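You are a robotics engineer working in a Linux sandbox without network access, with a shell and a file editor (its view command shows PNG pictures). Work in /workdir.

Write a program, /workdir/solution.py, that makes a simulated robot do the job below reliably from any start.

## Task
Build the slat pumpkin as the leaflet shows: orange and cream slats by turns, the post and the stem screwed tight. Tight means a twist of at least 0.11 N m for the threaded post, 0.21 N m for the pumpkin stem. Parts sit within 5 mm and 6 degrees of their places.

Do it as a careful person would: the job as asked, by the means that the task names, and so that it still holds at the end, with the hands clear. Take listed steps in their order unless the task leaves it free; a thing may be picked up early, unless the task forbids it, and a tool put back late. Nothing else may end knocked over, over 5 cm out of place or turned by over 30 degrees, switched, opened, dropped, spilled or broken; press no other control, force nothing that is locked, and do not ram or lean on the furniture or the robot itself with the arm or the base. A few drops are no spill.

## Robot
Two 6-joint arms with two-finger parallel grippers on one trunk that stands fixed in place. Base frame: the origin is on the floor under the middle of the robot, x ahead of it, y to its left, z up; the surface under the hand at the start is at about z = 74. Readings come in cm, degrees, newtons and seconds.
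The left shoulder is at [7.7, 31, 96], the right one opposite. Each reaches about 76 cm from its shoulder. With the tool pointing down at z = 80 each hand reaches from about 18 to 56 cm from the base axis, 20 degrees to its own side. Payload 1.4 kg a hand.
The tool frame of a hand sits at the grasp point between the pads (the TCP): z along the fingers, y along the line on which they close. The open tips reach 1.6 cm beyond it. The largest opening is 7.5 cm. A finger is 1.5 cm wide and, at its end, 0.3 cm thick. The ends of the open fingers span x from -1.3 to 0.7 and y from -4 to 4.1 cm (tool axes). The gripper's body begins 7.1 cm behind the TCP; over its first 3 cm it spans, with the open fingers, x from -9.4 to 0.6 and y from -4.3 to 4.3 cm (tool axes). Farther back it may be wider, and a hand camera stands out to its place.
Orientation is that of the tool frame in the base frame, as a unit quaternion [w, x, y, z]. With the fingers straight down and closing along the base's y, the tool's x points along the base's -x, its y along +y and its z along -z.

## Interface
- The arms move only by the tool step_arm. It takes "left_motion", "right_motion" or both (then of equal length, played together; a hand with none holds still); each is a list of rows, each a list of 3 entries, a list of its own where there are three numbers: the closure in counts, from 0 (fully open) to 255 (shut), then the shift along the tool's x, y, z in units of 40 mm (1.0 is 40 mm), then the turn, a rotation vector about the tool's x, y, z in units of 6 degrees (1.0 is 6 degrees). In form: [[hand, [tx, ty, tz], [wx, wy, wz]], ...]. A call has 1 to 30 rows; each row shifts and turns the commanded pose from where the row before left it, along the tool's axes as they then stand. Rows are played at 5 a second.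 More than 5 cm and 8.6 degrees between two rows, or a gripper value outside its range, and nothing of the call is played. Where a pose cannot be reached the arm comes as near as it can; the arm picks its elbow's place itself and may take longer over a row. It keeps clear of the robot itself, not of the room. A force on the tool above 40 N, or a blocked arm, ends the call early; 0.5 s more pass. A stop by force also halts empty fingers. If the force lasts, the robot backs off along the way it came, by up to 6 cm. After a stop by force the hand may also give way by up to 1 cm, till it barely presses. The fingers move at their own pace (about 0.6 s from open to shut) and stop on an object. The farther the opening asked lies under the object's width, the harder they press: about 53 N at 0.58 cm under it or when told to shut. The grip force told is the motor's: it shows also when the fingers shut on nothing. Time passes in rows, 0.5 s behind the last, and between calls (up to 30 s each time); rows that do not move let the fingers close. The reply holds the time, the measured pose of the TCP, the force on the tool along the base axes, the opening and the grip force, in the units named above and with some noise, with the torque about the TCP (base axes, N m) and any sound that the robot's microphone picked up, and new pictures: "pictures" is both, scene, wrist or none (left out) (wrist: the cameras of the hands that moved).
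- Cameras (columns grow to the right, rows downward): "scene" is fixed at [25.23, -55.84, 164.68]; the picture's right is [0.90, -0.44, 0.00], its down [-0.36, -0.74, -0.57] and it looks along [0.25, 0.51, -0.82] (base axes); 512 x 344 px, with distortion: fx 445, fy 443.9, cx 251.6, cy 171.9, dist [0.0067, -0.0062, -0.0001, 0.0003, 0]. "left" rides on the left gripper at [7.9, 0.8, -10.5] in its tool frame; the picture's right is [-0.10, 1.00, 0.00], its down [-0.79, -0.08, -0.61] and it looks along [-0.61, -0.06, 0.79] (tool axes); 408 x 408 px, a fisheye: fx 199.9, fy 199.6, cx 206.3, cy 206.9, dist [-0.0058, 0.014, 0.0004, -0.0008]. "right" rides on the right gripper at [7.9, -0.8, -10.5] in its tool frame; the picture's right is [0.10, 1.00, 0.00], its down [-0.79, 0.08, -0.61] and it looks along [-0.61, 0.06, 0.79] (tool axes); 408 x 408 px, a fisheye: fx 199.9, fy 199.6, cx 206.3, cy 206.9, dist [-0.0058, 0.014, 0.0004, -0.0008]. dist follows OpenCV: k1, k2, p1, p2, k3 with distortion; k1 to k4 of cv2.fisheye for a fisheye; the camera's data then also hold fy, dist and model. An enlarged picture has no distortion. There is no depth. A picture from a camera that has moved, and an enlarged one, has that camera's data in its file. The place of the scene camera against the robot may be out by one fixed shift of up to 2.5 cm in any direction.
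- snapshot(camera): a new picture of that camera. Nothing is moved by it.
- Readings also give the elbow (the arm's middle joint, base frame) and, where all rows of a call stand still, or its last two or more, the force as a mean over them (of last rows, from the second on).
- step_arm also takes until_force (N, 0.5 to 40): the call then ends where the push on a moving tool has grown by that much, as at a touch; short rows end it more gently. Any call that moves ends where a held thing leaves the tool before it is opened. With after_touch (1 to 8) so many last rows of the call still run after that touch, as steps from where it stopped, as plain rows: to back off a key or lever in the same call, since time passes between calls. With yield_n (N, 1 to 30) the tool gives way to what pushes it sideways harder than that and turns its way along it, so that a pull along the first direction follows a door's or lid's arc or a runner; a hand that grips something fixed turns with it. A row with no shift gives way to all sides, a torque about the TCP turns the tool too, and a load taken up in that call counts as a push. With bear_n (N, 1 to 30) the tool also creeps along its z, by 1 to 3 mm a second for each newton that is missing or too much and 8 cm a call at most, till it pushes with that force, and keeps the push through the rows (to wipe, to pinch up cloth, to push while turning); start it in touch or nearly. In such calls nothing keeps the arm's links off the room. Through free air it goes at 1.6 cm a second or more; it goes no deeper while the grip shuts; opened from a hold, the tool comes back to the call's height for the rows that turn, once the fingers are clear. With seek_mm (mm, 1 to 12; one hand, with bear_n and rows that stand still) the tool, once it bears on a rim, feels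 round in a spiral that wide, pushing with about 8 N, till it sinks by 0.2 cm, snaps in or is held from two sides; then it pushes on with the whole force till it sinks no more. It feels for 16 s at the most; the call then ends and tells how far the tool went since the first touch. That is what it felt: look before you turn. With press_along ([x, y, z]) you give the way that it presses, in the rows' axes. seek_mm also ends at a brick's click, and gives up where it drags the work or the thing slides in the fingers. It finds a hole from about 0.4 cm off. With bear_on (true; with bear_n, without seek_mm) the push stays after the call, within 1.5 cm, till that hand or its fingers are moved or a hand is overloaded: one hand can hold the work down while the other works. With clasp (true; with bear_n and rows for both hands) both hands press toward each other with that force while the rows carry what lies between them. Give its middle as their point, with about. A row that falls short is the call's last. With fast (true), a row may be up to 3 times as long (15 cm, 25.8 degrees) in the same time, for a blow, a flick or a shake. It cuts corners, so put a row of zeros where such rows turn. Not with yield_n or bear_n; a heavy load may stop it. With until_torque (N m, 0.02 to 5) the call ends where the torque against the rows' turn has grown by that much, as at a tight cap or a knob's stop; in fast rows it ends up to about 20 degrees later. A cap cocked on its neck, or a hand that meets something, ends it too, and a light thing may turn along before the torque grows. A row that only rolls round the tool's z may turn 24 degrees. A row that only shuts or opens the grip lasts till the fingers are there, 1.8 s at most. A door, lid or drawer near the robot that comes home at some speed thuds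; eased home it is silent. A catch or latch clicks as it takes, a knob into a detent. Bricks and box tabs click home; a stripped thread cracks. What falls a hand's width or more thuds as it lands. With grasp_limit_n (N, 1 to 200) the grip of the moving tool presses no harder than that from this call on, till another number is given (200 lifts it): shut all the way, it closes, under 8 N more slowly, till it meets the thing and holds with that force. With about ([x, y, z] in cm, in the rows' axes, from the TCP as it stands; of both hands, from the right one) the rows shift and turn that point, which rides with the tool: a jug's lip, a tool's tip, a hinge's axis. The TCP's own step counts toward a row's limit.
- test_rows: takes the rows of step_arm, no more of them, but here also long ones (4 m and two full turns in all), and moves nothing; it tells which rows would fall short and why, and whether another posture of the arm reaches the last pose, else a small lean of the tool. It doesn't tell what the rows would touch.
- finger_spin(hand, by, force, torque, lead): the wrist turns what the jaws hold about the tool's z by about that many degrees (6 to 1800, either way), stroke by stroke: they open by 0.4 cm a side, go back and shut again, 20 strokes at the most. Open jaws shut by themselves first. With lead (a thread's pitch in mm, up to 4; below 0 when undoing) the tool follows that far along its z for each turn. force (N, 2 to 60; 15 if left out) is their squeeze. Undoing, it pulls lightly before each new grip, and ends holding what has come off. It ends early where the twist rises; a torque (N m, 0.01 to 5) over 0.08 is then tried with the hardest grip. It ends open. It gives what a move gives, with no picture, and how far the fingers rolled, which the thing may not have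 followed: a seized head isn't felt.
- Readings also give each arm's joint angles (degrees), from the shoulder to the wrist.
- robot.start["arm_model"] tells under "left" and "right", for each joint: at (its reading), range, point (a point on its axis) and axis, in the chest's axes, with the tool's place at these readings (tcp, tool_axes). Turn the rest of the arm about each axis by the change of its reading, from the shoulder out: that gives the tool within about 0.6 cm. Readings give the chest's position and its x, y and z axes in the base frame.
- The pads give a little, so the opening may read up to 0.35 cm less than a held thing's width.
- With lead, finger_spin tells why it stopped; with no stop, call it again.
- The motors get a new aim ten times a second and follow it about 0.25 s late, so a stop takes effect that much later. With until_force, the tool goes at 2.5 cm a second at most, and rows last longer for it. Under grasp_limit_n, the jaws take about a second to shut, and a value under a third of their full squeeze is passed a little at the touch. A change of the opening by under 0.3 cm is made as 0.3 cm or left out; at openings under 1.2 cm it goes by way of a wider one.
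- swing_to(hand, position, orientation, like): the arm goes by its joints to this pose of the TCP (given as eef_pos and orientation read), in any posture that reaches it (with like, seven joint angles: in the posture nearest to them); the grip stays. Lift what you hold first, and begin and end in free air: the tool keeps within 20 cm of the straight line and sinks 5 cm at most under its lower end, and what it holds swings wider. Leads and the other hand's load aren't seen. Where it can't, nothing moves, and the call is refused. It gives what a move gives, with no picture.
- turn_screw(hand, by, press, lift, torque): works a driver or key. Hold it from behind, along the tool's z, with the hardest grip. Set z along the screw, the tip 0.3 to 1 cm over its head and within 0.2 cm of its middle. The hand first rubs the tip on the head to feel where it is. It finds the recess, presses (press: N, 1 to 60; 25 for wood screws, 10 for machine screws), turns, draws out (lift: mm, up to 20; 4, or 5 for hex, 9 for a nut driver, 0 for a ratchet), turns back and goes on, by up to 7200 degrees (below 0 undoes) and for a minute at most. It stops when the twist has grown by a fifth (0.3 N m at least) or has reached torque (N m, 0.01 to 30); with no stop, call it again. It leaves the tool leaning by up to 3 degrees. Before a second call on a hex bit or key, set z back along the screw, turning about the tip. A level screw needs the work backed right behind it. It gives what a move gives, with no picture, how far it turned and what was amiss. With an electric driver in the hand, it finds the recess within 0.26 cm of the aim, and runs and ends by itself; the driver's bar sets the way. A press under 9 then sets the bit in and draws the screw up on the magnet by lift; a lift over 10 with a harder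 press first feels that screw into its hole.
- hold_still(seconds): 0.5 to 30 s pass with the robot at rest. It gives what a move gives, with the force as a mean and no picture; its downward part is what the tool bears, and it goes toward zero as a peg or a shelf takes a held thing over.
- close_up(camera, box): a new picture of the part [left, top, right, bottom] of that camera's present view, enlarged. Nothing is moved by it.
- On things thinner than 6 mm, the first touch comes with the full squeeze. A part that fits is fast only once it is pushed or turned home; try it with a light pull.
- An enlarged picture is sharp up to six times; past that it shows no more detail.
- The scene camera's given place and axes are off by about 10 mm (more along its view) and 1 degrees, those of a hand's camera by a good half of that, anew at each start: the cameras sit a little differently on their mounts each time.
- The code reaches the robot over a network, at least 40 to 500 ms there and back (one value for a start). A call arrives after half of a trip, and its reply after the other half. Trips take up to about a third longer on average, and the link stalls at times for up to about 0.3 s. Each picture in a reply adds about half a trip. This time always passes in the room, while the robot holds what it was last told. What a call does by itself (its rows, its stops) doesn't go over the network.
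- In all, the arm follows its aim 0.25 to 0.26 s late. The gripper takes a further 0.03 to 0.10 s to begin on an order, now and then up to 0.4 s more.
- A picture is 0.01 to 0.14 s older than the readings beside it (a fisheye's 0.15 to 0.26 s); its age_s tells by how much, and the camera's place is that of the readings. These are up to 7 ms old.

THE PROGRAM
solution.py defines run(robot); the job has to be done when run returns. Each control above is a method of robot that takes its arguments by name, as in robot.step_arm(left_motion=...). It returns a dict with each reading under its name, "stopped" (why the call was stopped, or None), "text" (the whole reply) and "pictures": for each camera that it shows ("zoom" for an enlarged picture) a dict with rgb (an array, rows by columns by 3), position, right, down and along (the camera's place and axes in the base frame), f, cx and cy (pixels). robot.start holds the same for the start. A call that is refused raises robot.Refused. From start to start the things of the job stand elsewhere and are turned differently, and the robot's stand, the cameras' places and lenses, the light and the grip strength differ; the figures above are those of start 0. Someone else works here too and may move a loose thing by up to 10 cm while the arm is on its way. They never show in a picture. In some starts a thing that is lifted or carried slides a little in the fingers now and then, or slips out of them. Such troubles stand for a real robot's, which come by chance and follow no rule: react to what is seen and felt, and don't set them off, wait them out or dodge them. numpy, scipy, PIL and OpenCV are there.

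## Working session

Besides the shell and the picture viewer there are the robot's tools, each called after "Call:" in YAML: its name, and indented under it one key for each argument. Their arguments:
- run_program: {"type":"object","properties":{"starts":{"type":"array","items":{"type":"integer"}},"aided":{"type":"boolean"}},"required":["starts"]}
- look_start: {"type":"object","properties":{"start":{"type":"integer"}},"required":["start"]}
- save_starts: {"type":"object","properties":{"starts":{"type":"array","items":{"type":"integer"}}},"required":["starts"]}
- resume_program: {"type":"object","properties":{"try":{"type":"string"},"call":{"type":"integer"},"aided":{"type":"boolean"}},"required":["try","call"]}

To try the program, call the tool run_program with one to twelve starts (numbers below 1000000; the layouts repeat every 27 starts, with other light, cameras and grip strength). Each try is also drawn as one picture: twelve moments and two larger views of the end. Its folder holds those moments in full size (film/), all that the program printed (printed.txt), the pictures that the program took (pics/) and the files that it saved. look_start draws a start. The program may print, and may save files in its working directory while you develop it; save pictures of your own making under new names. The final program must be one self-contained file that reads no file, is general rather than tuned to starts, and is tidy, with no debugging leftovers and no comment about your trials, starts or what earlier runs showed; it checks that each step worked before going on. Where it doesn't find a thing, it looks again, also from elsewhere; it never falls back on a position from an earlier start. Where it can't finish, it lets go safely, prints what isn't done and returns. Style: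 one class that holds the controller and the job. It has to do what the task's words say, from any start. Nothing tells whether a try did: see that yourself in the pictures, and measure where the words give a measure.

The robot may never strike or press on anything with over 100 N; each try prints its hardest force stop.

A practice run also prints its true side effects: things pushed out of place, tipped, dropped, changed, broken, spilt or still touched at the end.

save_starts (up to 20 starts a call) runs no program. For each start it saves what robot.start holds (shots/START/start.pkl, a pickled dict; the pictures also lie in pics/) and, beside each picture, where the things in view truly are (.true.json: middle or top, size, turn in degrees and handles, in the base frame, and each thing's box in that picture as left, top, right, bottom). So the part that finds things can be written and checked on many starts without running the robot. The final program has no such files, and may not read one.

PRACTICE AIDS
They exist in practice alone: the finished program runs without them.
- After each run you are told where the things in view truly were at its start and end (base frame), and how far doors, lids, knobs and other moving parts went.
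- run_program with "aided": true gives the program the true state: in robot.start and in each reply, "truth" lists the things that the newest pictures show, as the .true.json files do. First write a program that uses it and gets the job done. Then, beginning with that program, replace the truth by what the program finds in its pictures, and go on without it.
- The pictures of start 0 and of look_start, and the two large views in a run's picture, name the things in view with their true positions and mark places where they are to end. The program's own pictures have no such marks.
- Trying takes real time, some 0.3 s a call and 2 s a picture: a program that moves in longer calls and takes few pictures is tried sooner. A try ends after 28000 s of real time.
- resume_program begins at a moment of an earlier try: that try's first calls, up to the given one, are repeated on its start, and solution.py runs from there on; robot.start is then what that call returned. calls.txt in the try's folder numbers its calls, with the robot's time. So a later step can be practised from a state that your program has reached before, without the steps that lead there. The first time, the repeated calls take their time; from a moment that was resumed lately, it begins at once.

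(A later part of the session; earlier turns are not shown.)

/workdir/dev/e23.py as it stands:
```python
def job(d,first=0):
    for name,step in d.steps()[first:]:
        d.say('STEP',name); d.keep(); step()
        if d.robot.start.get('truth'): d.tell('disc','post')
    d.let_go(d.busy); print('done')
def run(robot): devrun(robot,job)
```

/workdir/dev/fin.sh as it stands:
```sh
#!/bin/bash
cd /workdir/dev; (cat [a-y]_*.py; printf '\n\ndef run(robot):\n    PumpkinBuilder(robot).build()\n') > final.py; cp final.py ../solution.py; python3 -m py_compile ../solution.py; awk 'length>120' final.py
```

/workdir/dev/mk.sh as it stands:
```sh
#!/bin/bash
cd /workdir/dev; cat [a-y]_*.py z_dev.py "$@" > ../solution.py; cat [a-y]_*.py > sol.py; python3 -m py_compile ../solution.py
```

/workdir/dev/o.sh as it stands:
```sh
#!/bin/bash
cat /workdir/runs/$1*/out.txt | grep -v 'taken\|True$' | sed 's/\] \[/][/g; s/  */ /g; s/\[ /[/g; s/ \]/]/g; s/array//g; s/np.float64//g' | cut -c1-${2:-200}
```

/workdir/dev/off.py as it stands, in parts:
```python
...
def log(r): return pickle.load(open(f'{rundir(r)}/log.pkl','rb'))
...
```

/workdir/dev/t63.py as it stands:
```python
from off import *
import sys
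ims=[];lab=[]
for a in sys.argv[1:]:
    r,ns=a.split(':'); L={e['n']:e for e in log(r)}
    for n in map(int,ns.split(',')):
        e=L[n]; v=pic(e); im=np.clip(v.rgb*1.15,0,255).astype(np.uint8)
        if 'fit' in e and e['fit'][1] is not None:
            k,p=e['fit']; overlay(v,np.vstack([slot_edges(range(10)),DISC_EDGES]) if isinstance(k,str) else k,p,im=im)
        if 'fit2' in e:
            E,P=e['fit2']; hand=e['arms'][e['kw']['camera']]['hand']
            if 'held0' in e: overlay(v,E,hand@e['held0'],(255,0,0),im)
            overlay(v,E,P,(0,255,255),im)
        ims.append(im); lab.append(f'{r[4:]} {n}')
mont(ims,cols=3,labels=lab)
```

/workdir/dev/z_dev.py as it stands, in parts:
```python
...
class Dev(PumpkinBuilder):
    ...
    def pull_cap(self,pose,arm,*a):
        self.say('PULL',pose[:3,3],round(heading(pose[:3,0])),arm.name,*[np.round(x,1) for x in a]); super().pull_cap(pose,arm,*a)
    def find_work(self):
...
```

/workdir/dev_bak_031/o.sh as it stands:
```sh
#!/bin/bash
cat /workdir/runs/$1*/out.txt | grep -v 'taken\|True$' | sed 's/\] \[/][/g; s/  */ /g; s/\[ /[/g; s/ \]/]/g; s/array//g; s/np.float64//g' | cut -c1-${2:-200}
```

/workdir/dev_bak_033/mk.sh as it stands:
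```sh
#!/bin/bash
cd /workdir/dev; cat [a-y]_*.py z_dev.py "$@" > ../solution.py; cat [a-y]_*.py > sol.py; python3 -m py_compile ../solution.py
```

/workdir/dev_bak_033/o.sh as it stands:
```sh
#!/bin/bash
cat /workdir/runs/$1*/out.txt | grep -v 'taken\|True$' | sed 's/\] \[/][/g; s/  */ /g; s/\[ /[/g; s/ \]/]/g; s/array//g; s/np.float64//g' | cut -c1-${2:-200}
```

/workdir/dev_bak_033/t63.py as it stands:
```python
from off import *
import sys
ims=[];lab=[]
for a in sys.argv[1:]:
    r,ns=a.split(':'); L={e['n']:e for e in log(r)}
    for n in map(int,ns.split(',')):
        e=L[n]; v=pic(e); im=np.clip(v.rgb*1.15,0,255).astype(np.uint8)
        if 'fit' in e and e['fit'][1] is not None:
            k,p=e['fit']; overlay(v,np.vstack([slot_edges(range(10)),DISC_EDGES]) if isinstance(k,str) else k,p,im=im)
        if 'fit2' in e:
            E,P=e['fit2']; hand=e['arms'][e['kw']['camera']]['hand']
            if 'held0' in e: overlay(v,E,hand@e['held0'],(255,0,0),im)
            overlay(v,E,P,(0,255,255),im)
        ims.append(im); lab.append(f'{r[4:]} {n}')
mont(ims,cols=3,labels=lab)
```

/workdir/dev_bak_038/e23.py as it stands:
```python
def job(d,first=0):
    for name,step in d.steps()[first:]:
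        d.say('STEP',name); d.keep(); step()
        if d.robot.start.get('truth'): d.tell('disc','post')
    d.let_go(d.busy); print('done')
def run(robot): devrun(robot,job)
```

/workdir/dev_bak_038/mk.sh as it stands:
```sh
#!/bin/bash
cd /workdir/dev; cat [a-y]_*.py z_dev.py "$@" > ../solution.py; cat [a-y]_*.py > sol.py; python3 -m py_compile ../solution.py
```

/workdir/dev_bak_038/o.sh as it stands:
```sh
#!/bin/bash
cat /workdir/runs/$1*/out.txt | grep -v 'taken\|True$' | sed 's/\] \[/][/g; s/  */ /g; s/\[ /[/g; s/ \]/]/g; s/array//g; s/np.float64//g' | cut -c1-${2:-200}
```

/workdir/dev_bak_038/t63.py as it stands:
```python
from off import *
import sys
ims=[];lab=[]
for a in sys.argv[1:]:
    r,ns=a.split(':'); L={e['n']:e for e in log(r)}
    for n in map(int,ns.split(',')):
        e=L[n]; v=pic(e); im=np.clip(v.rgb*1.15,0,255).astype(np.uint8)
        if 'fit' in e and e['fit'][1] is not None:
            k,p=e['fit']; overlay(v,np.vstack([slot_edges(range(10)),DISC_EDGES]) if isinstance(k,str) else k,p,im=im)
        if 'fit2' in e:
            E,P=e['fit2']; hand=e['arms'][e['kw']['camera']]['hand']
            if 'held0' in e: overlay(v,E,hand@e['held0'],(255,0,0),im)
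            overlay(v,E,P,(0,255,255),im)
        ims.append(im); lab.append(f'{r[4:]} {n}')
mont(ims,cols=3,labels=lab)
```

```bash
cd /workdir/dev; ./fin.sh; ./mk.sh e23.py; free -m; df -h /workdir | tail -1
```

```text
               total        used        free      shared  buff/cache   available
Mem:            3984         377        3495          13         355        3607
Swap:              0           0           0
/dev/vda        252G   14G   68G  17% /
```

Call:
run_program:
  starts: [94,107,134,114,121,124,110,111,112,113]

```text
start 94: the program ran to its end; ended at 1102 s after 694 calls; force stops 0; side effects: none; picture: runs/044_start94/film.png
truly, at the start (base frame, cm): slotted disc middle [50.9, -5.5, 75.8], turned -77.0 degrees; orange pumpkin slat middle [50.5, 28.7, 81.7], turned 0.0 degrees; cream pumpkin slat middle [50.5, 24.6, 81.7], turned 0.0 degrees; orange pumpkin slat middle [50.5, -26.4, 81.7], turned 0.0 degrees; cream pumpkin slat middle [50.5, 16.4, 81.7], turned 0.0 degrees; orange pumpkin slat middle [50.5, 20.5, 81.7], turned 0.0 degrees; cream pumpkin slat middle [50.5, -22.3, 81.7], turned 0.0 degrees; orange pumpkin slat middle [50.5, 12.3, 81.7], turned 0.0 degrees; cream pumpkin slat middle [50.5, -38.7, 81.7], turned 0.0 degrees; orange pumpkin slat middle [50.5, -34.6, 81.7], turned 0.0 degrees; cream pumpkin slat middle [50.5, -30.5, 81.7], turned 0.0 degrees; leaf cap middle [67.6, -6.2, 75.1], turned -89.0 degrees; threaded post middle [62.5, 15.0, 82.2], turned -90.0 degrees; pumpkin stem middle [65.1, 4.7, 76.4], turned -45.0 degrees; bow tie joiner middle [45.5, 41.9, 75.6], turned -90.0 degrees; bow tie joiner middle [45.5, 48.3, 75.6], turned -90.0 degrees
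truly, at the end (base frame, cm): slotted disc middle [29.1, -0.4, 75.8], turned -36.0 degrees; orange pumpkin slat middle [33.4, -3.5, 82.1], turned -36.0 degrees; cream pumpkin slat middle [30.7, -5.4, 82.1], turned -72.0 degrees; orange pumpkin slat middle [33.4, 2.6, 82.1], turned 35.0 degrees; cream pumpkin slat middle [24.9, -3.5, 82.1], turned -143.0 degrees; orange pumpkin slat middle [27.5, -5.4, 82.1], turned -108.0 degrees; cream pumpkin slat middle [34.4, -0.4, 82.1], turned 0.0 degrees; orange pumpkin slat middle [23.9, -0.4, 82.1], turned -180.0 degrees; cream pumpkin slat middle [25.0, 2.7, 82.1], turned 143.0 degrees; orange pumpkin slat middle [27.6, 4.5, 82.1], turned 108.0 degrees; cream pumpkin slat middle [30.8, 4.6, 82.1], turned 71.0 degrees; leaf cap middle [67.6, -6.2, 75.1], turned -89.0 degrees; threaded post middle [29.1, -0.4, 84.1], turned -31.0 degrees; pumpkin stem middle [65.1, 4.7, 76.4], turned -45.0 degrees; bow tie joiner middle [45.5, 41.9, 75.6], turned -90.0 degrees; bow tie joiner middle [45.5, 48.3, 75.6], turned -90.0 degrees
    result = getattr(arr, method)(*args, **kwds)
numpy._core._exceptions._UFuncOutputCastingError: Cannot cast ufunc 'multiply' output from dtype('float64') to dtype('bool') with casting rule 'same_kind'

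start 107: the program ran to its end; ended at 1208 s after 628 calls; force stops 0; side effects: none; picture: runs/044_start107/film.png
truly, at the start (base frame, cm): slotted disc middle [45.8, 3.0, 75.8], turned -136.0 degrees; orange pumpkin slat middle [50.5, 38.7, 81.7], turned 0.0 degrees; cream pumpkin slat middle [50.5, 34.6, 81.7], turned 0.0 degrees; orange pumpkin slat middle [50.5, -16.4, 81.7], turned 0.0 degrees; cream pumpkin slat middle [50.5, 26.4, 81.7], turned 0.0 degrees; orange pumpkin slat middle [50.5, 30.5, 81.7], turned 0.0 degrees; cream pumpkin slat middle [50.5, -12.3, 81.7], turned 0.0 degrees; orange pumpkin slat middle [50.5, 22.3, 81.7], turned 0.0 degrees; cream pumpkin slat middle [50.5, -28.7, 81.7], turned 0.0 degrees; orange pumpkin slat middle [50.5, -24.6, 81.7], turned 0.0 degrees; cream pumpkin slat middle [50.5, -20.5, 81.7], turned 0.0 degrees; leaf cap middle [65.9, -1.7, 75.1], turned 93.0 degrees; threaded post middle [62.5, 25.0, 82.2], turned -90.0 degrees; pumpkin stem middle [62.9, 14.9, 76.4], turned -73.0 degrees; bow tie joiner middle [45.5, 51.9, 75.6], turned -90.0 degrees; bow tie joiner middle [45.5, 58.3, 75.6], turned -90.0 degrees
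truly, at the end (base frame, cm): slotted disc middle [30.0, 0.1, 75.8], turned -36.0 degrees; orange pumpkin slat middle [34.3, 3.1, 82.1], turned 35.0 degrees; cream pumpkin slat middle [31.6, -4.9, 82.1], turned -72.0 degrees; orange pumpkin slat middle [28.5, 5.1, 82.1], turned 108.0 degrees; cream pumpkin slat middle [25.8, -3.0, 82.1], turned -144.0 degrees; orange pumpkin slat middle [34.3, -3.0, 82.1], turned -36.0 degrees; cream pumpkin slat middle [35.3, 0.1, 82.1], turned 0.0 degrees; orange pumpkin slat middle [28.4, -4.9, 82.1], turned -107.0 degrees; cream pumpkin slat middle [25.8, 3.2, 82.1], turned 143.0 degrees; orange pumpkin slat middle [24.8, 0.1, 82.1], turned 180.0 degrees; cream pumpkin slat middle [31.7, 5.1, 82.1], turned 72.0 degrees; leaf cap middle [65.9, -1.7, 75.1], turned 93.0 degrees; threaded post middle [30.0, 0.1, 84.1], turned 18.0 degrees; pumpkin stem middle [62.9, 14.9, 76.4], turned -73.0 degrees; bow tie joiner middle [45.5, 51.9, 75.6], turned -90.0 degrees; bow tie joiner middle [45.5, 58.3, 75.6], turned -90.0 degrees
    result = getattr(arr, method)(*args, **kwds)
numpy._core._exceptions._UFuncOutputCastingError: Cannot cast ufunc 'multiply' output from dtype('float64') to dtype('bool') with casting rule 'same_kind'

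start 134: the program ran to its end; ended at 1358 s after 683 calls; force stops 0; side effects: none; picture: runs/044_start134/film.png
truly, at the start (base frame, cm): slotted disc middle [45.8, 3.0, 75.8], turned -136.0 degrees; orange pumpkin slat middle [50.5, 38.7, 81.7], turned 0.0 degrees; cream pumpkin slat middle [50.5, 34.6, 81.7], turned 0.0 degrees; orange pumpkin slat middle [50.5, -16.4, 81.7], turned 0.0 degrees; cream pumpkin slat middle [50.5, 26.4, 81.7], turned 0.0 degrees; orange pumpkin slat middle [50.5, 30.5, 81.7], turned 0.0 degrees; cream pumpkin slat middle [50.5, -12.3, 81.7], turned 0.0 degrees; orange pumpkin slat middle [50.5, 22.3, 81.7], turned 0.0 degrees; cream pumpkin slat middle [50.5, -28.7, 81.7], turned 0.0 degrees; orange pumpkin slat middle [50.5, -24.6, 81.7], turned 0.0 degrees; cream pumpkin slat middle [50.5, -20.5, 81.7], turned 0.0 degrees; leaf cap middle [65.9, -1.7, 75.1], turned 93.0 degrees; threaded post middle [62.5, 25.0, 82.2], turned -90.0 degrees; pumpkin stem middle [62.9, 14.9, 76.4], turned -73.0 degrees; cone pick middle [22.5, -61.5, 78.1], turned -90.0 degrees; rose pick middle [30.8, -61.4, 77.0], turned -90.0 degrees
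truly, at the end (base frame, cm): slotted disc middle [29.8, -0.7, 75.8], turned -36.0 degrees; orange pumpkin slat middle [34.0, 2.5, 82.1], turned 37.0 degrees; cream pumpkin slat middle [31.4, -5.6, 82.1], turned -72.0 degrees; orange pumpkin slat middle [28.1, 4.3, 82.1], turned 108.0 degrees; cream pumpkin slat middle [25.6, -3.8, 82.1], turned -143.0 degrees; orange pumpkin slat middle [34.0, -3.7, 82.1], turned -36.0 degrees; cream pumpkin slat middle [35.0, -0.6, 82.1], turned 1.0 degrees; orange pumpkin slat middle [28.2, -5.6, 82.1], turned -107.0 degrees; cream pumpkin slat middle [25.5, 2.4, 82.1], turned 144.0 degrees; orange pumpkin slat middle [24.6, -0.7, 82.1], turned -179.0 degrees; cream pumpkin slat middle [31.4, 4.3, 82.1], turned 73.0 degrees; leaf cap middle [65.9, -1.7, 75.1], turned 93.0 degrees; threaded post middle [29.8, -0.7, 84.1], turned 19.0 degrees; pumpkin stem middle [62.9, 14.9, 76.4], turned -73.0 degrees; bow tie joiner middle [45.5, 51.9, 75.6], turned -90.0 degrees; bow tie joiner middle [45.5, 58.3, 75.6], turned -90.0 degrees
    result = getattr(arr, method)(*args, **kwds)
numpy._core._exceptions._UFuncOutputCastingError: Cannot cast ufunc 'multiply' output from dtype('float64') to dtype('bool') with casting rule 'same_kind'

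start 114: the program ran to its end; ended at 1005 s after 633 calls; force stops 0; side effects: none; picture: runs/044_start114/film.png
truly, at the start (base frame, cm): slotted disc middle [43.0, 1.2, 75.8], turned -70.0 degrees; orange pumpkin slat middle [50.5, 28.7, 81.7], turned 0.0 degrees; cream pumpkin slat middle [50.5, 24.6, 81.7], turned 0.0 degrees; orange pumpkin slat middle [50.5, -26.4, 81.7], turned 0.0 degrees; cream pumpkin slat middle [50.5, 16.4, 81.7], turned 0.0 degrees; orange pumpkin slat middle [50.5, 20.5, 81.7], turned 0.0 degrees; cream pumpkin slat middle [50.5, -22.3, 81.7], turned 0.0 degrees; orange pumpkin slat middle [50.5, 12.3, 81.7], turned 0.0 degrees; cream pumpkin slat middle [50.5, -38.7, 81.7], turned 0.0 degrees; orange pumpkin slat middle [50.5, -34.6, 81.7], turned 0.0 degrees; cream pumpkin slat middle [50.5, -30.5, 81.7], turned 0.0 degrees; leaf cap middle [72.0, -34.8, 75.1], turned 134.0 degrees; threaded post middle [62.5, 15.0, 82.2], turned -90.0 degrees; pumpkin stem middle [64.7, -4.6, 76.4], turned 166.0 degrees; cone pick middle [22.5, -71.5, 78.1], turned -90.0 degrees; bow tie joiner middle [45.5, 41.9, 75.6], turned -90.0 degrees
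truly, at the end (base frame, cm): slotted disc middle [29.7, -0.7, 75.8], turned -37.0 degrees; orange pumpkin slat middle [33.8, -3.8, 82.1], turned -37.0 degrees; cream pumpkin slat middle [31.2, -5.7, 82.1], turned -73.0 degrees; orange pumpkin slat middle [34.0, 2.3, 82.1], turned 35.0 degrees; cream pumpkin slat middle [25.4, -3.7, 82.1], turned -144.0 degrees; orange pumpkin slat middle [28.0, -5.6, 82.1], turned -108.0 degrees; cream pumpkin slat middle [34.9, -0.7, 82.1], turned 0.0 degrees; orange pumpkin slat middle [24.5, -0.6, 82.1], turned 180.0 degrees; cream pumpkin slat middle [25.5, 2.5, 82.1], turned 142.0 degrees; orange pumpkin slat middle [28.1, 4.3, 82.1], turned 107.0 degrees; cream pumpkin slat middle [31.4, 4.3, 82.1], turned 71.0 degrees; leaf cap middle [72.0, -34.8, 75.1], turned 134.0 degrees; threaded post middle [29.7, -0.7, 84.1], turned -38.0 degrees; pumpkin stem middle [64.7, -4.6, 76.4], turned 166.0 degrees; bow tie joiner middle [45.5, 41.9, 75.6], turned -90.0 degrees; bow tie joiner middle [45.5, 48.3, 75.6], turned -90.0 degrees
    result = getattr(arr, method)(*args, **kwds)
numpy._core._exceptions._UFuncOutputCastingError: Cannot cast ufunc 'multiply' output from dtype('float64') to dtype('bool') with casting rule 'same_kind'

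start 121: the program ran to its end; ended at 1231 s after 725 calls; force stops 0; side effects: none; picture: runs/044_start121/film.png
truly, at the start (base frame, cm): slotted disc middle [50.9, -5.5, 75.8], turned -77.0 degrees; orange pumpkin slat middle [50.5, 28.7, 81.7], turned 0.0 degrees; cream pumpkin slat middle [50.5, 24.6, 81.7], turned 0.0 degrees; orange pumpkin slat middle [50.5, -26.4, 81.7], turned 0.0 degrees; cream pumpkin slat middle [50.5, 16.4, 81.7], turned 0.0 degrees; orange pumpkin slat middle [50.5, 20.5, 81.7], turned 0.0 degrees; cream pumpkin slat middle [50.5, -22.3, 81.7], turned 0.0 degrees; orange pumpkin slat middle [50.5, 12.3, 81.7], turned 0.0 degrees; cream pumpkin slat middle [50.5, -38.7, 81.7], turned 0.0 degrees; orange pumpkin slat middle [50.5, -34.6, 81.7], turned 0.0 degrees; cream pumpkin slat middle [50.5, -30.5, 81.7], turned 0.0 degrees; leaf cap middle [67.6, -6.2, 75.1], turned -89.0 degrees; threaded post middle [62.5, 15.0, 82.2], turned -90.0 degrees; pumpkin stem middle [65.1, 4.7, 76.4], turned -45.0 degrees; bow tie joiner middle [45.5, 41.9, 75.6], turned -90.0 degrees; bow tie joiner middle [45.5, 48.3, 75.6], turned -90.0 degrees
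truly, at the end (base frame, cm): slotted disc middle [29.0, -0.7, 75.8], turned -146.0 degrees; orange pumpkin slat middle [33.4, 2.2, 82.1], turned 34.0 degrees; cream pumpkin slat middle [30.5, -5.8, 82.1], turned -74.0 degrees; orange pumpkin slat middle [27.6, 4.3, 82.1], turned 106.0 degrees; cream pumpkin slat middle [24.7, -3.6, 82.1], turned -145.0 degrees; orange pumpkin slat middle [33.1, -3.9, 82.1], turned -38.0 degrees; cream pumpkin slat middle [34.2, -0.9, 82.1], turned -1.0 degrees; orange pumpkin slat middle [27.2, -5.6, 82.1], turned -109.0 degrees; cream pumpkin slat middle [24.9, 2.5, 82.1], turned 141.0 degrees; orange pumpkin slat middle [23.8, -0.5, 82.1], turned 178.0 degrees; cream pumpkin slat middle [30.8, 4.2, 82.1], turned 70.0 degrees; leaf cap middle [67.6, -6.2, 75.1], turned -89.0 degrees; threaded post middle [29.0, -0.7, 84.1], turned -141.0 degrees; pumpkin stem middle [65.1, 4.7, 76.4], turned -45.0 degrees; bow tie joiner middle [45.5, 41.9, 75.6], turned -90.0 degrees; bow tie joiner middle [45.5, 48.3, 75.6], turned -90.0 degrees
    result = getattr(arr, method)(*args, **kwds)
numpy._core._exceptions._UFuncOutputCastingError: Cannot cast ufunc 'multiply' output from dtype('float64') to dtype('bool') with casting rule 'same_kind'

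start 124: the program ran to its end; ended at 1248 s after 658 calls; force stops 0; side effects: none; picture: runs/044_start124/film.png
truly, at the start (base frame, cm): slotted disc middle [51.2, 4.4, 75.8], turned 180.0 degrees; orange pumpkin slat middle [50.5, 38.7, 81.7], turned 0.0 degrees; cream pumpkin slat middle [50.5, 34.6, 81.7], turned 0.0 degrees; orange pumpkin slat middle [50.5, -16.4, 81.7], turned 0.0 degrees; cream pumpkin slat middle [50.5, 26.4, 81.7], turned 0.0 degrees; orange pumpkin slat middle [50.5, 30.5, 81.7], turned 0.0 degrees; cream pumpkin slat middle [50.5, -12.3, 81.7], turned 0.0 degrees; orange pumpkin slat middle [50.5, 22.3, 81.7], turned 0.0 degrees; cream pumpkin slat middle [50.5, -28.7, 81.7], turned 0.0 degrees; orange pumpkin slat middle [50.5, -24.6, 81.7], turned 0.0 degrees; cream pumpkin slat middle [50.5, -20.5, 81.7], turned 0.0 degrees; leaf cap middle [65.4, -4.0, 75.1], turned -110.0 degrees; threaded post middle [62.5, 25.0, 82.2], turned -90.0 degrees; pumpkin stem middle [57.5, 17.2, 76.4], turned 177.0 degrees; cone pick middle [22.5, -61.5, 78.1], turned -90.0 degrees; rose pick middle [30.8, -61.4, 77.0], turned -90.0 degrees
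truly, at the end (base frame, cm): slotted disc middle [29.5, -0.2, 75.8], turned 105.0 degrees; orange pumpkin slat middle [33.9, 2.6, 82.1], turned 33.0 degrees; cream pumpkin slat middle [30.9, -5.3, 82.1], turned -75.0 degrees; orange pumpkin slat middle [28.2, 4.8, 82.1], turned 105.0 degrees; cream pumpkin slat middle [25.2, -3.1, 82.1], turned -146.0 degrees; orange pumpkin slat middle [33.6, -3.5, 82.1], turned -39.0 degrees; cream pumpkin slat middle [34.8, -0.5, 82.1], turned -2.0 degrees; orange pumpkin slat middle [27.7, -5.1, 82.1], turned -110.0 degrees; cream pumpkin slat middle [25.5, 3.1, 82.1], turned 141.0 degrees; orange pumpkin slat middle [24.3, 0.0, 82.1], turned 178.0 degrees; cream pumpkin slat middle [31.4, 4.7, 82.1], turned 69.0 degrees; leaf cap middle [65.4, -4.0, 75.1], turned -110.0 degrees; threaded post middle [29.5, -0.2, 84.1], turned -157.0 degrees; pumpkin stem middle [57.5, 17.2, 76.4], turned 177.0 degrees; bow tie joiner middle [45.5, 51.9, 75.6], turned -90.0 degrees; bow tie joiner middle [45.5, 58.3, 75.6], turned -90.0 degrees
    result = getattr(arr, method)(*args, **kwds)
numpy._core._exceptions._UFuncOutputCastingError: Cannot cast ufunc 'multiply' output from dtype('float64') to dtype('bool') with casting rule 'same_kind'

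start 110: the program ran to its end; ended at 1588 s after 884 calls; force stops 0; side effects: none; picture: runs/044_start110/film.png
truly, at the start (base frame, cm): slotted disc middle [50.6, 9.3, 75.8], turned -134.0 degrees; orange pumpkin slat middle [50.5, 38.7, 81.7], turned 0.0 degrees; cream pumpkin slat middle [50.5, 34.6, 81.7], turned 0.0 degrees; orange pumpkin slat middle [50.5, -16.4, 81.7], turned 0.0 degrees; cream pumpkin slat middle [50.5, 26.4, 81.7], turned 0.0 degrees; orange pumpkin slat middle [50.5, 30.5, 81.7], turned 0.0 degrees; cream pumpkin slat middle [50.5, -12.3, 81.7], turned 0.0 degrees; orange pumpkin slat middle [50.5, 22.3, 81.7], turned 0.0 degrees; cream pumpkin slat middle [50.5, -28.7, 81.7], turned 0.0 degrees; orange pumpkin slat middle [50.5, -24.6, 81.7], turned 0.0 degrees; cream pumpkin slat middle [50.5, -20.5, 81.7], turned 0.0 degrees; leaf cap middle [64.0, -19.6, 75.1], turned 155.0 degrees; threaded post middle [62.5, 25.0, 82.2], turned -90.0 degrees; pumpkin stem middle [65.7, 10.0, 76.4], turned -102.0 degrees; cone pick middle [22.5, -61.5, 78.1], turned -90.0 degrees; rose pick middle [30.8, -61.4, 77.0], turned -90.0 degrees
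truly, at the end (base frame, cm): slotted disc middle [29.4, 1.4, 75.8], turned 173.0 degrees; orange pumpkin slat middle [27.2, -3.3, 82.1], turned -114.0 degrees; cream pumpkin slat middle [24.9, -1.2, 82.1], turned -151.0 degrees; orange pumpkin slat middle [33.2, -2.1, 82.1], turned -43.0 degrees; cream pumpkin slat middle [25.6, 4.9, 82.1], turned 138.0 degrees; orange pumpkin slat middle [24.2, 2.0, 82.1], turned 174.0 degrees; cream pumpkin slat middle [30.4, -3.7, 82.1], turned -78.0 degrees; orange pumpkin slat middle [28.4, 6.5, 82.1], turned 102.0 degrees; cream pumpkin slat middle [31.5, 6.1, 82.1], turned 65.0 degrees; orange pumpkin slat middle [33.9, 4.0, 82.1], turned 30.0 degrees; cream pumpkin slat middle [34.6, 0.8, 82.1], turned -6.0 degrees; leaf cap middle [29.4, 1.4, 89.5], turned 138.0 degrees; threaded post middle [29.4, 1.4, 84.1], turned -137.0 degrees; pumpkin stem middle [29.4, 1.4, 93.0], turned -180.0 degrees; cone pick middle [22.5, -61.5, 78.1], turned -90.0 degrees; rose pick middle [30.8, -61.4, 77.0], turned -90.0 degrees
done

start 111: the program ran to its end; ended at 1464 s after 858 calls; force stops 0; side effects: none; picture: runs/044_start111/film.png
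truly, at the start (base frame, cm): slotted disc middle [49.1, -3.8, 75.8], turned -23.0 degrees; orange pumpkin slat middle [50.5, 28.7, 81.7], turned 0.0 degrees; cream pumpkin slat middle [50.5, 24.6, 81.7], turned 0.0 degrees; orange pumpkin slat middle [50.5, -26.4, 81.7], turned 0.0 degrees; cream pumpkin slat middle [50.5, 16.4, 81.7], turned 0.0 degrees; orange pumpkin slat middle [50.5, 20.5, 81.7], turned 0.0 degrees; cream pumpkin slat middle [50.5, -22.3, 81.7], turned 0.0 degrees; orange pumpkin slat middle [50.5, 12.3, 81.7], turned 0.0 degrees; cream pumpkin slat middle [50.5, -38.7, 81.7], turned 0.0 degrees; orange pumpkin slat middle [50.5, -34.6, 81.7], turned 0.0 degrees; cream pumpkin slat middle [50.5, -30.5, 81.7], turned 0.0 degrees; leaf cap middle [63.0, -24.6, 75.1], turned -63.0 degrees; threaded post middle [62.5, 15.0, 82.2], turned -90.0 degrees; pumpkin stem middle [65.1, -13.3, 76.4], turned -94.0 degrees; bow tie joiner middle [45.5, 41.9, 75.6], turned -90.0 degrees; bow tie joiner middle [45.5, 48.3, 75.6], turned -90.0 degrees
truly, at the end (base frame, cm): slotted disc middle [27.5, -0.3, 75.8], turned -8.0 degrees; orange pumpkin slat middle [31.3, -3.9, 82.1], turned -44.0 degrees; cream pumpkin slat middle [22.9, -2.8, 82.1], turned -151.0 degrees; orange pumpkin slat middle [32.1, 2.2, 82.1], turned 29.0 degrees; cream pumpkin slat middle [23.7, 3.2, 82.1], turned 137.0 degrees; orange pumpkin slat middle [25.2, -5.0, 82.1], turned -116.0 degrees; cream pumpkin slat middle [28.4, -5.5, 82.1], turned -79.0 degrees; orange pumpkin slat middle [22.3, 0.3, 82.1], turned 173.0 degrees; cream pumpkin slat middle [29.7, 4.4, 82.1], turned 64.0 degrees; orange pumpkin slat middle [26.5, 4.8, 82.1], turned 101.0 degrees; cream pumpkin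 slat middle [32.7, -1.0, 82.1], turned -7.0 degrees; leaf cap middle [27.5, -0.4, 89.5], turned -44.0 degrees; threaded post middle [27.5, -0.3, 84.1], turned -57.0 degrees; pumpkin stem middle [27.5, -0.3, 93.0], turned -103.0 degrees; bow tie joiner middle [45.5, 41.9, 75.6], turned -90.0 degrees; bow tie joiner middle [45.5, 48.3, 75.6], turned -90.0 degrees
done

start 112: the program ran to its end; ended at 1558 s after 940 calls; force stops 2, the hardest at 40 N; side effects: none; picture: runs/044_start112/film.png
truly, at the start (base frame, cm): slotted disc middle [44.0, -2.5, 75.8], turned 158.0 degrees; orange pumpkin slat middle [50.5, 33.7, 81.7], turned 0.0 degrees; cream pumpkin slat middle [50.5, 29.6, 81.7], turned 0.0 degrees; orange pumpkin slat middle [50.5, -21.4, 81.7], turned 0.0 degrees; cream pumpkin slat middle [50.5, 21.4, 81.7], turned 0.0 degrees; orange pumpkin slat middle [50.5, 25.5, 81.7], turned 0.0 degrees; cream pumpkin slat middle [50.5, -17.3, 81.7], turned 0.0 degrees; orange pumpkin slat middle [50.5, 17.3, 81.7], turned 0.0 degrees; cream pumpkin slat middle [50.5, -33.7, 81.7], turned 0.0 degrees; orange pumpkin slat middle [50.5, -29.6, 81.7], turned 0.0 degrees; cream pumpkin slat middle [50.5, -25.5, 81.7], turned 0.0 degrees; leaf cap middle [64.6, -24.9, 75.1], turned 135.0 degrees; threaded post middle [62.5, 20.0, 82.2], turned -90.0 degrees; pumpkin stem middle [66.7, 9.6, 76.4], turned -9.0 degrees; bow tie joiner middle [45.5, 46.9, 75.6], turned -90.0 degrees; bow tie joiner middle [45.5, 53.3, 75.6], turned -90.0 degrees
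truly, at the end (base frame, cm): slotted disc middle [28.6, 0.9, 75.8], turned -76.0 degrees; orange pumpkin slat middle [26.6, -3.9, 82.1], turned -112.0 degrees; cream pumpkin slat middle [24.1, -1.9, 82.1], turned -148.0 degrees; orange pumpkin slat middle [32.5, -2.5, 82.1], turned -40.0 degrees; cream pumpkin slat middle [24.6, 4.3, 82.1], turned 140.0 degrees; orange pumpkin slat middle [23.4, 1.3, 82.1], turned 176.0 degrees; cream pumpkin slat middle [29.8, -4.2, 82.1], turned -76.0 degrees; orange pumpkin slat middle [27.3, 5.9, 82.1], turned 104.0 degrees; cream pumpkin slat middle [30.5, 5.7, 82.1], turned 68.0 degrees; orange pumpkin slat middle [33.0, 3.6, 82.1], turned 32.0 degrees; cream pumpkin slat middle [33.7, 0.5, 82.1], turned -4.0 degrees; leaf cap middle [28.6, 0.9, 89.5], turned 140.0 degrees; threaded post middle [28.6, 0.9, 84.1], turned 48.0 degrees; pumpkin stem middle [28.6, 0.9, 93.0], turned -89.0 degrees; bow tie joiner middle [45.5, 46.9, 75.6], turned -90.0 degrees; bow tie joiner middle [45.5, 53.3, 75.6], turned -90.0 degrees
done

start 113: the program ran to its end; ended at 1722 s after 850 calls; force stops 0; side effects: none; picture: runs/044_start113/film.png
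truly, at the start (base frame, cm): slotted disc middle [54.6, 7.6, 75.8], turned 110.0 degrees; orange pumpkin slat middle [50.5, 38.7, 81.7], turned 0.0 degrees; cream pumpkin slat middle [50.5, 34.6, 81.7], turned 0.0 degrees; orange pumpkin slat middle [50.5, -16.4, 81.7], turned 0.0 degrees; cream pumpkin slat middle [50.5, 26.4, 81.7], turned 0.0 degrees; orange pumpkin slat middle [50.5, 30.5, 81.7], turned 0.0 degrees; cream pumpkin slat middle [50.5, -12.3, 81.7], turned 0.0 degrees; orange pumpkin slat middle [50.5, 22.3, 81.7], turned 0.0 degrees; cream pumpkin slat middle [50.5, -28.7, 81.7], turned 0.0 degrees; orange pumpkin slat middle [50.5, -24.6, 81.7], turned 0.0 degrees; cream pumpkin slat middle [50.5, -20.5, 81.7], turned 0.0 degrees; leaf cap middle [64.0, -18.7, 75.1], turned 155.0 degrees; threaded post middle [62.5, 25.0, 82.2], turned -90.0 degrees; pumpkin stem middle [67.8, 15.1, 76.4], turned -90.0 degrees; bow tie joiner middle [45.5, 51.9, 75.6], turned -90.0 degrees; bow tie joiner middle [45.5, 58.3, 75.6], turned -90.0 degrees
truly, at the end (base frame, cm): slotted disc middle [28.9, 1.2, 75.8], turned 135.0 degrees; orange pumpkin slat middle [32.6, -2.5, 82.1], turned -44.0 degrees; cream pumpkin slat middle [24.3, -1.2, 82.1], turned -153.0 degrees; orange pumpkin slat middle [33.6, 3.6, 82.1], turned 27.0 degrees; cream pumpkin slat middle [25.3, 4.9, 82.1], turned 136.0 degrees; orange pumpkin slat middle [26.6, -3.4, 82.1], turned -117.0 degrees; cream pumpkin slat middle [29.8, -3.9, 82.1], turned -80.0 degrees; orange pumpkin slat middle [23.8, 2.0, 82.1], turned 171.0 degrees; cream pumpkin slat middle [31.3, 5.8, 82.1], turned 62.0 degrees; orange pumpkin slat middle [28.1, 6.3, 82.1], turned 99.0 degrees; cream pumpkin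 slat middle [34.1, 0.4, 82.1], turned -9.0 degrees; leaf cap middle [29.0, 1.3, 89.5], turned 134.0 degrees; threaded post middle [28.9, 1.2, 84.1], turned -59.0 degrees; pumpkin stem middle [28.9, 1.2, 93.0], turned -180.0 degrees; cone pick middle [22.5, -61.5, 78.1], turned -90.0 degrees; rose pick middle [30.8, -61.4, 77.0], turned -90.0 degrees
done
```

```bash
cd /workdir/dev; sed -i 's/\*\[np.round(x,1) for x in a\]/*[np.round(np.asarray(x,float),1) for x in a]/' z_dev.py; ./o.sh 044_start112 260 | grep -n '  *>' | head; ./o.sh 044_start112 220 | grep -B22 -A14 -m1 ' > '
```

```text
202:[481 792] > stops so far: 1, the hardest at 40 N
203:[481 792] > stopped in row 9 (right hand): the force on the tool passed its limit at 40 N (the readings are from after the stop); the commanded pose is now the measured one
204:[482 794] > stops so far: 1, the hardest at 40 N
206:[483 796] > stops so far: 1, the hardest at 40 N
208:[484 799] > stops so far: 1, the hardest at 40 N
210:[485 800] > stops so far: 1, the hardest at 40 N
212:[486 804] > stops so far: 1, the hardest at 40 N
214:[487 805] > stops so far: 1, the hardest at 40 N
216:[488 808] > stops so far: 2, the hardest at 40 N
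217:[488 808] > stopped in row 12 (right hand): the force on the tool passed its limit at 40 N (the readings are from after the stop); the commanded pose is now the measured one
[454 749] . [-0.12 -0.23 0.27][-6.1 10.5 0.2] F [-1.1 -2. -7.1]
[455 750] . [0. -0.14 0.21][-6.1 10.2 0.2] F [-0.9 -0.7 -7.2]
[456 751] . [0.06 -0.05 0.16][-6. 10.2 0.3] F [-0.9 -0.3 -7.5]
[457 753] . [0.02 0.11 0.12][-5.8 10.2 0.3] F [-0.8 0.3 -7.3]
[458 754] . [0.05 0.3 0.09][-5.5 10.2 0.4] F [-0.8 0.7 -7.6]
[459 755] . [0.03 0.46 0.07][-5.2 10.2 0.5] F [-0.6 1.2 -7.6]
[460 756] . [0.56 -0.05 -0.09][-6. 9.3 0.4] F [0.3 -1. -8.]
[461 758] . [0.57 -0.09 -0.11][-0.1 8.5 0.1] F [0.6 0.7 -3.5]
[462 761] . [0.52 -0.26 -0.12][-0.9 -0.3 -0.2] F [0.6 -1.3 -7.9]
[463 762] . [0.51 -0.21 -0.14][-0.8 -0.4 -0.1] F [-0.1 -1.2 -9.]
[463 762] INSERT 1 False
[468 768] top (([31.3 , -0.38, 91.73]), ([-0.01, -0.04, 1.65]))
[471 771] held True tab [0.09 -0.12 0.44] 2.0
[472 771] disc (([30.9 , -0.1 , 76.64]), ([0.14, 0.01, 1.63]))
[473 775] . [2.01 0.58 2.93][-6.1 8.6 -0.3] F [-0.9 -2.9 -7.5]
[474 776] . [1.75 0.42 2.89][-6.1 7.2 -0.2] F [-2.5 -4. -11.7]
[475 779] . [1.49 -0.03 2.74][-6.3 7. -0.1] F [-2.2 -5.5 -16.1]
[476 781] . [1.16 -0.15 2.79][-6.2 5.5 -0.2] F [-3. -4.3 -12.6]
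[477 784] . [0.97 -0.43 2.64][-6.7 5.4 0.1] F [-2.7 -6.9 -20.3]
[478 786] . [0.79 -0.37 2.34][-6.3 5.8 0.3] F [-2.7 -3.2 -9.8]
[479 789] . [0.58 -0.81 2.05][-7.2 6.2 0.1] F [-2.5 -5.5 -16.5]
[480 790] . [0.41 -0.7 1.99][-7.1 6.5 0.1] F [-2.5 -1.4 -6.3]
[481 792] > stops so far: 1, the hardest at 40 N
[481 792] > stopped in row 9 (right hand): the force on the tool passed its limit at 40 N (the readings are from after the stop); the commanded pose is now the measured one
[482 794] > stops so far: 1, the hardest at 40 N
[482 794] . [1.63 -0.32 2.77][-6.9 4. -0.4] F [0. 0. 0.]
[483 796] > stops so far: 1, the hardest at 40 N
[483 796] . [0.73 -1.11 2.61][-8.1 6.4 0.9] F [-2.7 -2.8 -9.6]
[484 799] > stops so far: 1, the hardest at 40 N
[484 799] . [0.69 -1.53 2.52][-8.9 6.8 0.7] F [-2.7 -5.6 -17.5]
[485 800] > stops so far: 1, the hardest at 40 N
[485 800] . [0.62 -1.44 2.39][-8.6 6.8 1.] F [-2.6 -1.5 -7.7]
[486 804] > stops so far: 1, the hardest at 40 N
[486 804] . [0.56 -1.4 1.86][-8.3 7. 0.8] F [-2.6 -4.5 -14.6]
[487 805] > stops so far: 1, the hardest at 40 N
[487 805] . [0.49 -1.55 2.01][-8.4 7. 0.7] F [-2.5 -0.8 -5.9]
[488 808] > stops so far: 2, the hardest at 40 N
```

```bash
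cd /workdir/dev; ./o.sh 044_start112 200 | grep -v 'stops so far' | awk -F'[][ ]' '$2>=436 && $2<=520' 
```

```text
[437 724] top (([29.87, 0.85, 91.66]), ([-0.04, -0.22, -1.64]))
[440 727] held True tab [2.91 -0.08 -2.02] -14.9
[441 727] disc (([29.68, 0.96, 76.58]), ([0.26, 0.17, -1.74]))
[442 731] . [0.17 0.52 1.28][-4.8 10.9 -0.1] F [1.3 1.1 4.5]
[443 732] . [-0.52 0.2 1.06][-5.5 10.2 0.2] F [0.7 0.4 1.7]
[444 733] . [-0.59 -0.13 0.6][-5.7 10.6 -0.2] F [-0.1 -0.7 -1.7]
[445 734] . [0.07 -0.28 1.2][-5.9 10.3 -0.1] F [0.7 0.7 1.7]
[446 736] . [0.3 -0.32 0.34][-6.1 9.9 0.2] F [-1.1 -1.9 -6.4]
[447 737] . [-0.19 -0.29 1.01][-5.9 10.8 -0.2] F [0.4 0.7 2.]
[448 739] . [0.09 -0.32 0.31][-6.3 10.4 0.3] F [-0.7 -1.7 -5.9]
[449 740] . [-0.04 -0.18 0.76][-5.8 10.3 0.3] F [0.4 0.8 1.6]
[450 742] . [-0.1 0.14 0.29][-5.6 10.3 -0.1] F [-1.2 -2.1 -7.]
[451 743] . [-0.16 -0.54 1.25][-6.1 10.1 0.1] F [0.3 0.4 0.7]
[452 746] . [-0.31 -0.48 0.28][-6.1 10.7 0.3] F [-0.8 -1.8 -6.2]
[453 747] . [-0.25 -0.03 0.53][-5.6 10.8 0.3] F [0.7 1.2 2.3]
[454 749] . [-0.12 -0.23 0.27][-6.1 10.5 0.2] F [-1.1 -2. -7.1]
[455 750] . [0. -0.14 0.21][-6.1 10.2 0.2] F [-0.9 -0.7 -7.2]
[456 751] . [0.06 -0.05 0.16][-6. 10.2 0.3] F [-0.9 -0.3 -7.5]
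[457 753] . [0.02 0.11 0.12][-5.8 10.2 0.3] F [-0.8 0.3 -7.3]
[458 754] . [0.05 0.3 0.09][-5.5 10.2 0.4] F [-0.8 0.7 -7.6]
[459 755] . [0.03 0.46 0.07][-5.2 10.2 0.5] F [-0.6 1.2 -7.6]
[460 756] . [0.56 -0.05 -0.09][-6. 9.3 0.4] F [0.3 -1. -8.]
[461 758] . [0.57 -0.09 -0.11][-0.1 8.5 0.1] F [0.6 0.7 -3.5]
[462 761] . [0.52 -0.26 -0.12][-0.9 -0.3 -0.2] F [0.6 -1.3 -7.9]
[463 762] . [0.51 -0.21 -0.14][-0.8 -0.4 -0.1] F [-0.1 -1.2 -9.]
[463 762] INSERT 1 False
[468 768] top (([31.3 , -0.38, 91.73]), ([-0.01, -0.04, 1.65]))
[471 771] held True tab [0.09 -0.12 0.44] 2.0
[472 771] disc (([30.9 , -0.1 , 76.64]), ([0.14, 0.01, 1.63]))
[473 775] . [2.01 0.58 2.93][-6.1 8.6 -0.3] F [-0.9 -2.9 -7.5]
[474 776] . [1.75 0.42 2.89][-6.1 7.2 -0.2] F [-2.5 -4. -11.7]
[475 779] . [1.49 -0.03 2.74][-6.3 7. -0.1] F [-2.2 -5.5 -16.1]
[476 781] . [1.16 -0.15 2.79][-6.2 5.5 -0.2] F [-3. -4.3 -12.6]
[477 784] . [0.97 -0.43 2.64][-6.7 5.4 0.1] F [-2.7 -6.9 -20.3]
[478 786] . [0.79 -0.37 2.34][-6.3 5.8 0.3] F [-2.7 -3.2 -9.8]
[479 789] . [0.58 -0.81 2.05][-7.2 6.2 0.1] F [-2.5 -5.5 -16.5]
[480 790] . [0.41 -0.7 1.99][-7.1 6.5 0.1] F [-2.5 -1.4 -6.3]
[481 792] > stopped in row 9 (right hand): the force on the tool passed its limit at 40 N (the readings are from after the stop); the commanded pose is now the measured one
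[482 794] . [1.63 -0.32 2.77][-6.9 4. -0.4] F [0. 0. 0.]
[483 796] . [0.73 -1.11 2.61][-8.1 6.4 0.9] F [-2.7 -2.8 -9.6]
[484 799] . [0.69 -1.53 2.52][-8.9 6.8 0.7] F [-2.7 -5.6 -17.5]
[485 800] . [0.62 -1.44 2.39][-8.6 6.8 1.] F [-2.6 -1.5 -7.7]
[486 804] . [0.56 -1.4 1.86][-8.3 7. 0.8] F [-2.6 -4.5 -14.6]
[487 805] . [0.49 -1.55 2.01][-8.4 7. 0.7] F [-2.5 -0.8 -5.9]
[488 808] > stopped in row 12 (right hand): the force on the tool passed its limit at 40 N (the readings are from after the stop); the commanded pose is now the measured one
[489 810] . [1.74 -1.45 2.66][-8.5 4.4 0.5] F [0. 0. 0.]
[489 810] INSERT 1 False
[494 816] top (([31.63, -0.36, 91.73]), ([-0.01, 0.02, 0.11]))
[497 819] held True tab [0.32 0.12 -1.99] -3.2
[498 819] disc (([31.45, -0.28, 76.5]), ([0.22, 0.06, 0.12]))
[499 822] . [0.38 0.02 0.99][6. 11.3 0.3] F [0.4 0.8 2.6]
[500 824] . [-0.1 0.59 0.41][7.1 10.4 0.4] F [0.4 0.4 2.8]
[501 825] . [-0.1 0.47 0.38][6.3 10. 0.2] F [0.1 -0.2 -0.4]
[502 826] . [-0.18 -0.15 1.42][5.5 10. 0.1] F [-0.6 0.3 -0.9]
[503 828] . [-0.09 -0.3 -0.01][5.3 9.8 -0.] F [-0.5 0. -4.7]
[504 829] . [-0.22 0.04 0.82][5.5 9.9 0.4] F [0. 0.6 4.1]
[505 831] . [-0.1 0.31 -0.04][5.6 9.7 0.1] F [-0.5 -0. -4.6]
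[506 832] . [-0.1 0.07 -0.08][5.2 9.7 -0.] F [-0.3 -1.1 -4.9]
[507 834] . [-0.09 -0.02 -0.08][5. 9.7 -0.] F [-0.1 -1.6 -4.9]
[508 835] . [-0.08 -0.36 -0.13][4.5 9.6 -0.1] F [0. -1.9 -4.5]
[509 836] . [0.52 -0.13 -0.53][4.9 8.7 0.] F [1. -0.3 -4.6]
[510 838] . [0.44 -0.05 -0.65][-0. 8.4 0.4] F [0.8 -0.5 -0.4]
[511 841] . [0.55 0.12 -1.26][0.1 -1. -0.2] F [0.9 -0.8 -6.3]
[512 842] . [0.47 0.22 -1.33][0.3 -1. -0.1] F [0.2 -0.7 -7.5]
[519 850] top (([31.67, -0.44, 91.69]), ([0.03, 0.03, -0.09]))
[519 850] STEP the cream slats
[519 850] MOVE right [31.66 -0.44] 0 by -36
```

```bash
cd /workdir/dev; python3 - <<'E'
from off import *
L=log('044_start112'); print([e['n'] for e in L if e['pics'] and 436<e['n']<510])
E
```

```text
[437, 438, 440, 441, 468, 469, 471, 472, 494, 495, 497, 498]
```

```bash
cd /workdir/dev; python3 t63.py 044_start112:438,440,441,469,471,472,495,497,498
```

```text
(no output)
```

View /workdir/m1.png

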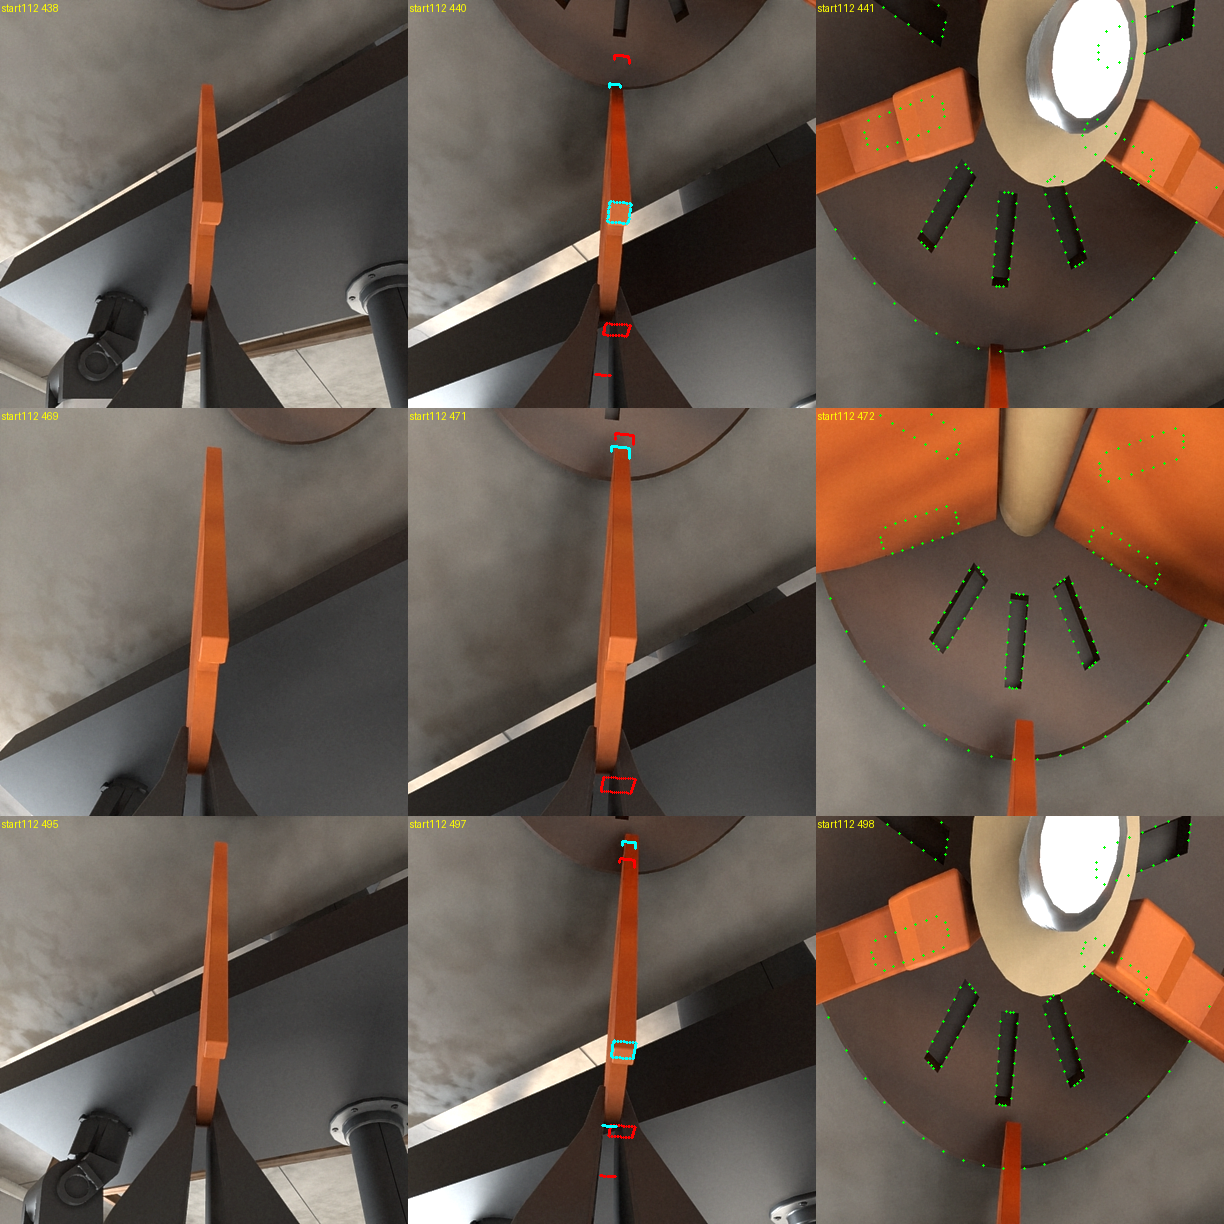

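```bash
cd /workdir/dev; ./o.sh 044_start112 200 | awk -F'[][ ]' '$2>=395 && $2<=437' | grep -v ' \. ' ; for s in 94 107 134 114 121 124 110 111 112 113; do ./o.sh 044_start$s 200 | grep 'held True tab' | sed 's/.*tab //' | tr -d '[]' | awk -v s=$s '{if ($3<-0.6||$4<-5||$4>5) printf "%s:(%s %s %s) ", s,$1,$3,$4}'; echo -n " fails: "; ./o.sh 044_start$s | grep -c 'INSERT .* False'; done
```

```text
[395 661] disc (([29.96, 0.68, 76.56]), ([0.1 , 0.03, -2.25]))
[398 664] held True tab [0.02 0. -0.1] -0.6
[399 664] disc (([29.75, 0.68, 76.5]), ([0.24, -0.12, -2.13]))
[425 702] top (([29.93, 0.51, 91.73]), ([0. , 0.17, -1.63]))
[435 718] PICKED right orange 1.27 [45.44 -30.15 76.] 0.53 [0.06 0. 0.05]
[435 718] SLOT 4 right 142
[437 724] top (([29.87, 0.85, 91.66]), ([-0.04, -0.22, -1.64]))
94:(0.66 -1.72 -2.4) 94:(1.22 -1.38 -5.4)  fails: 2
 fails: 0
 fails: 1
 fails: 1
 fails: 3
 fails: 0
 fails: 1
 fails: 0
112:(2.91 -2.02 -14.9) 112:(0.32 -1.99 -3.2)  fails: 3
 fails: 0
```

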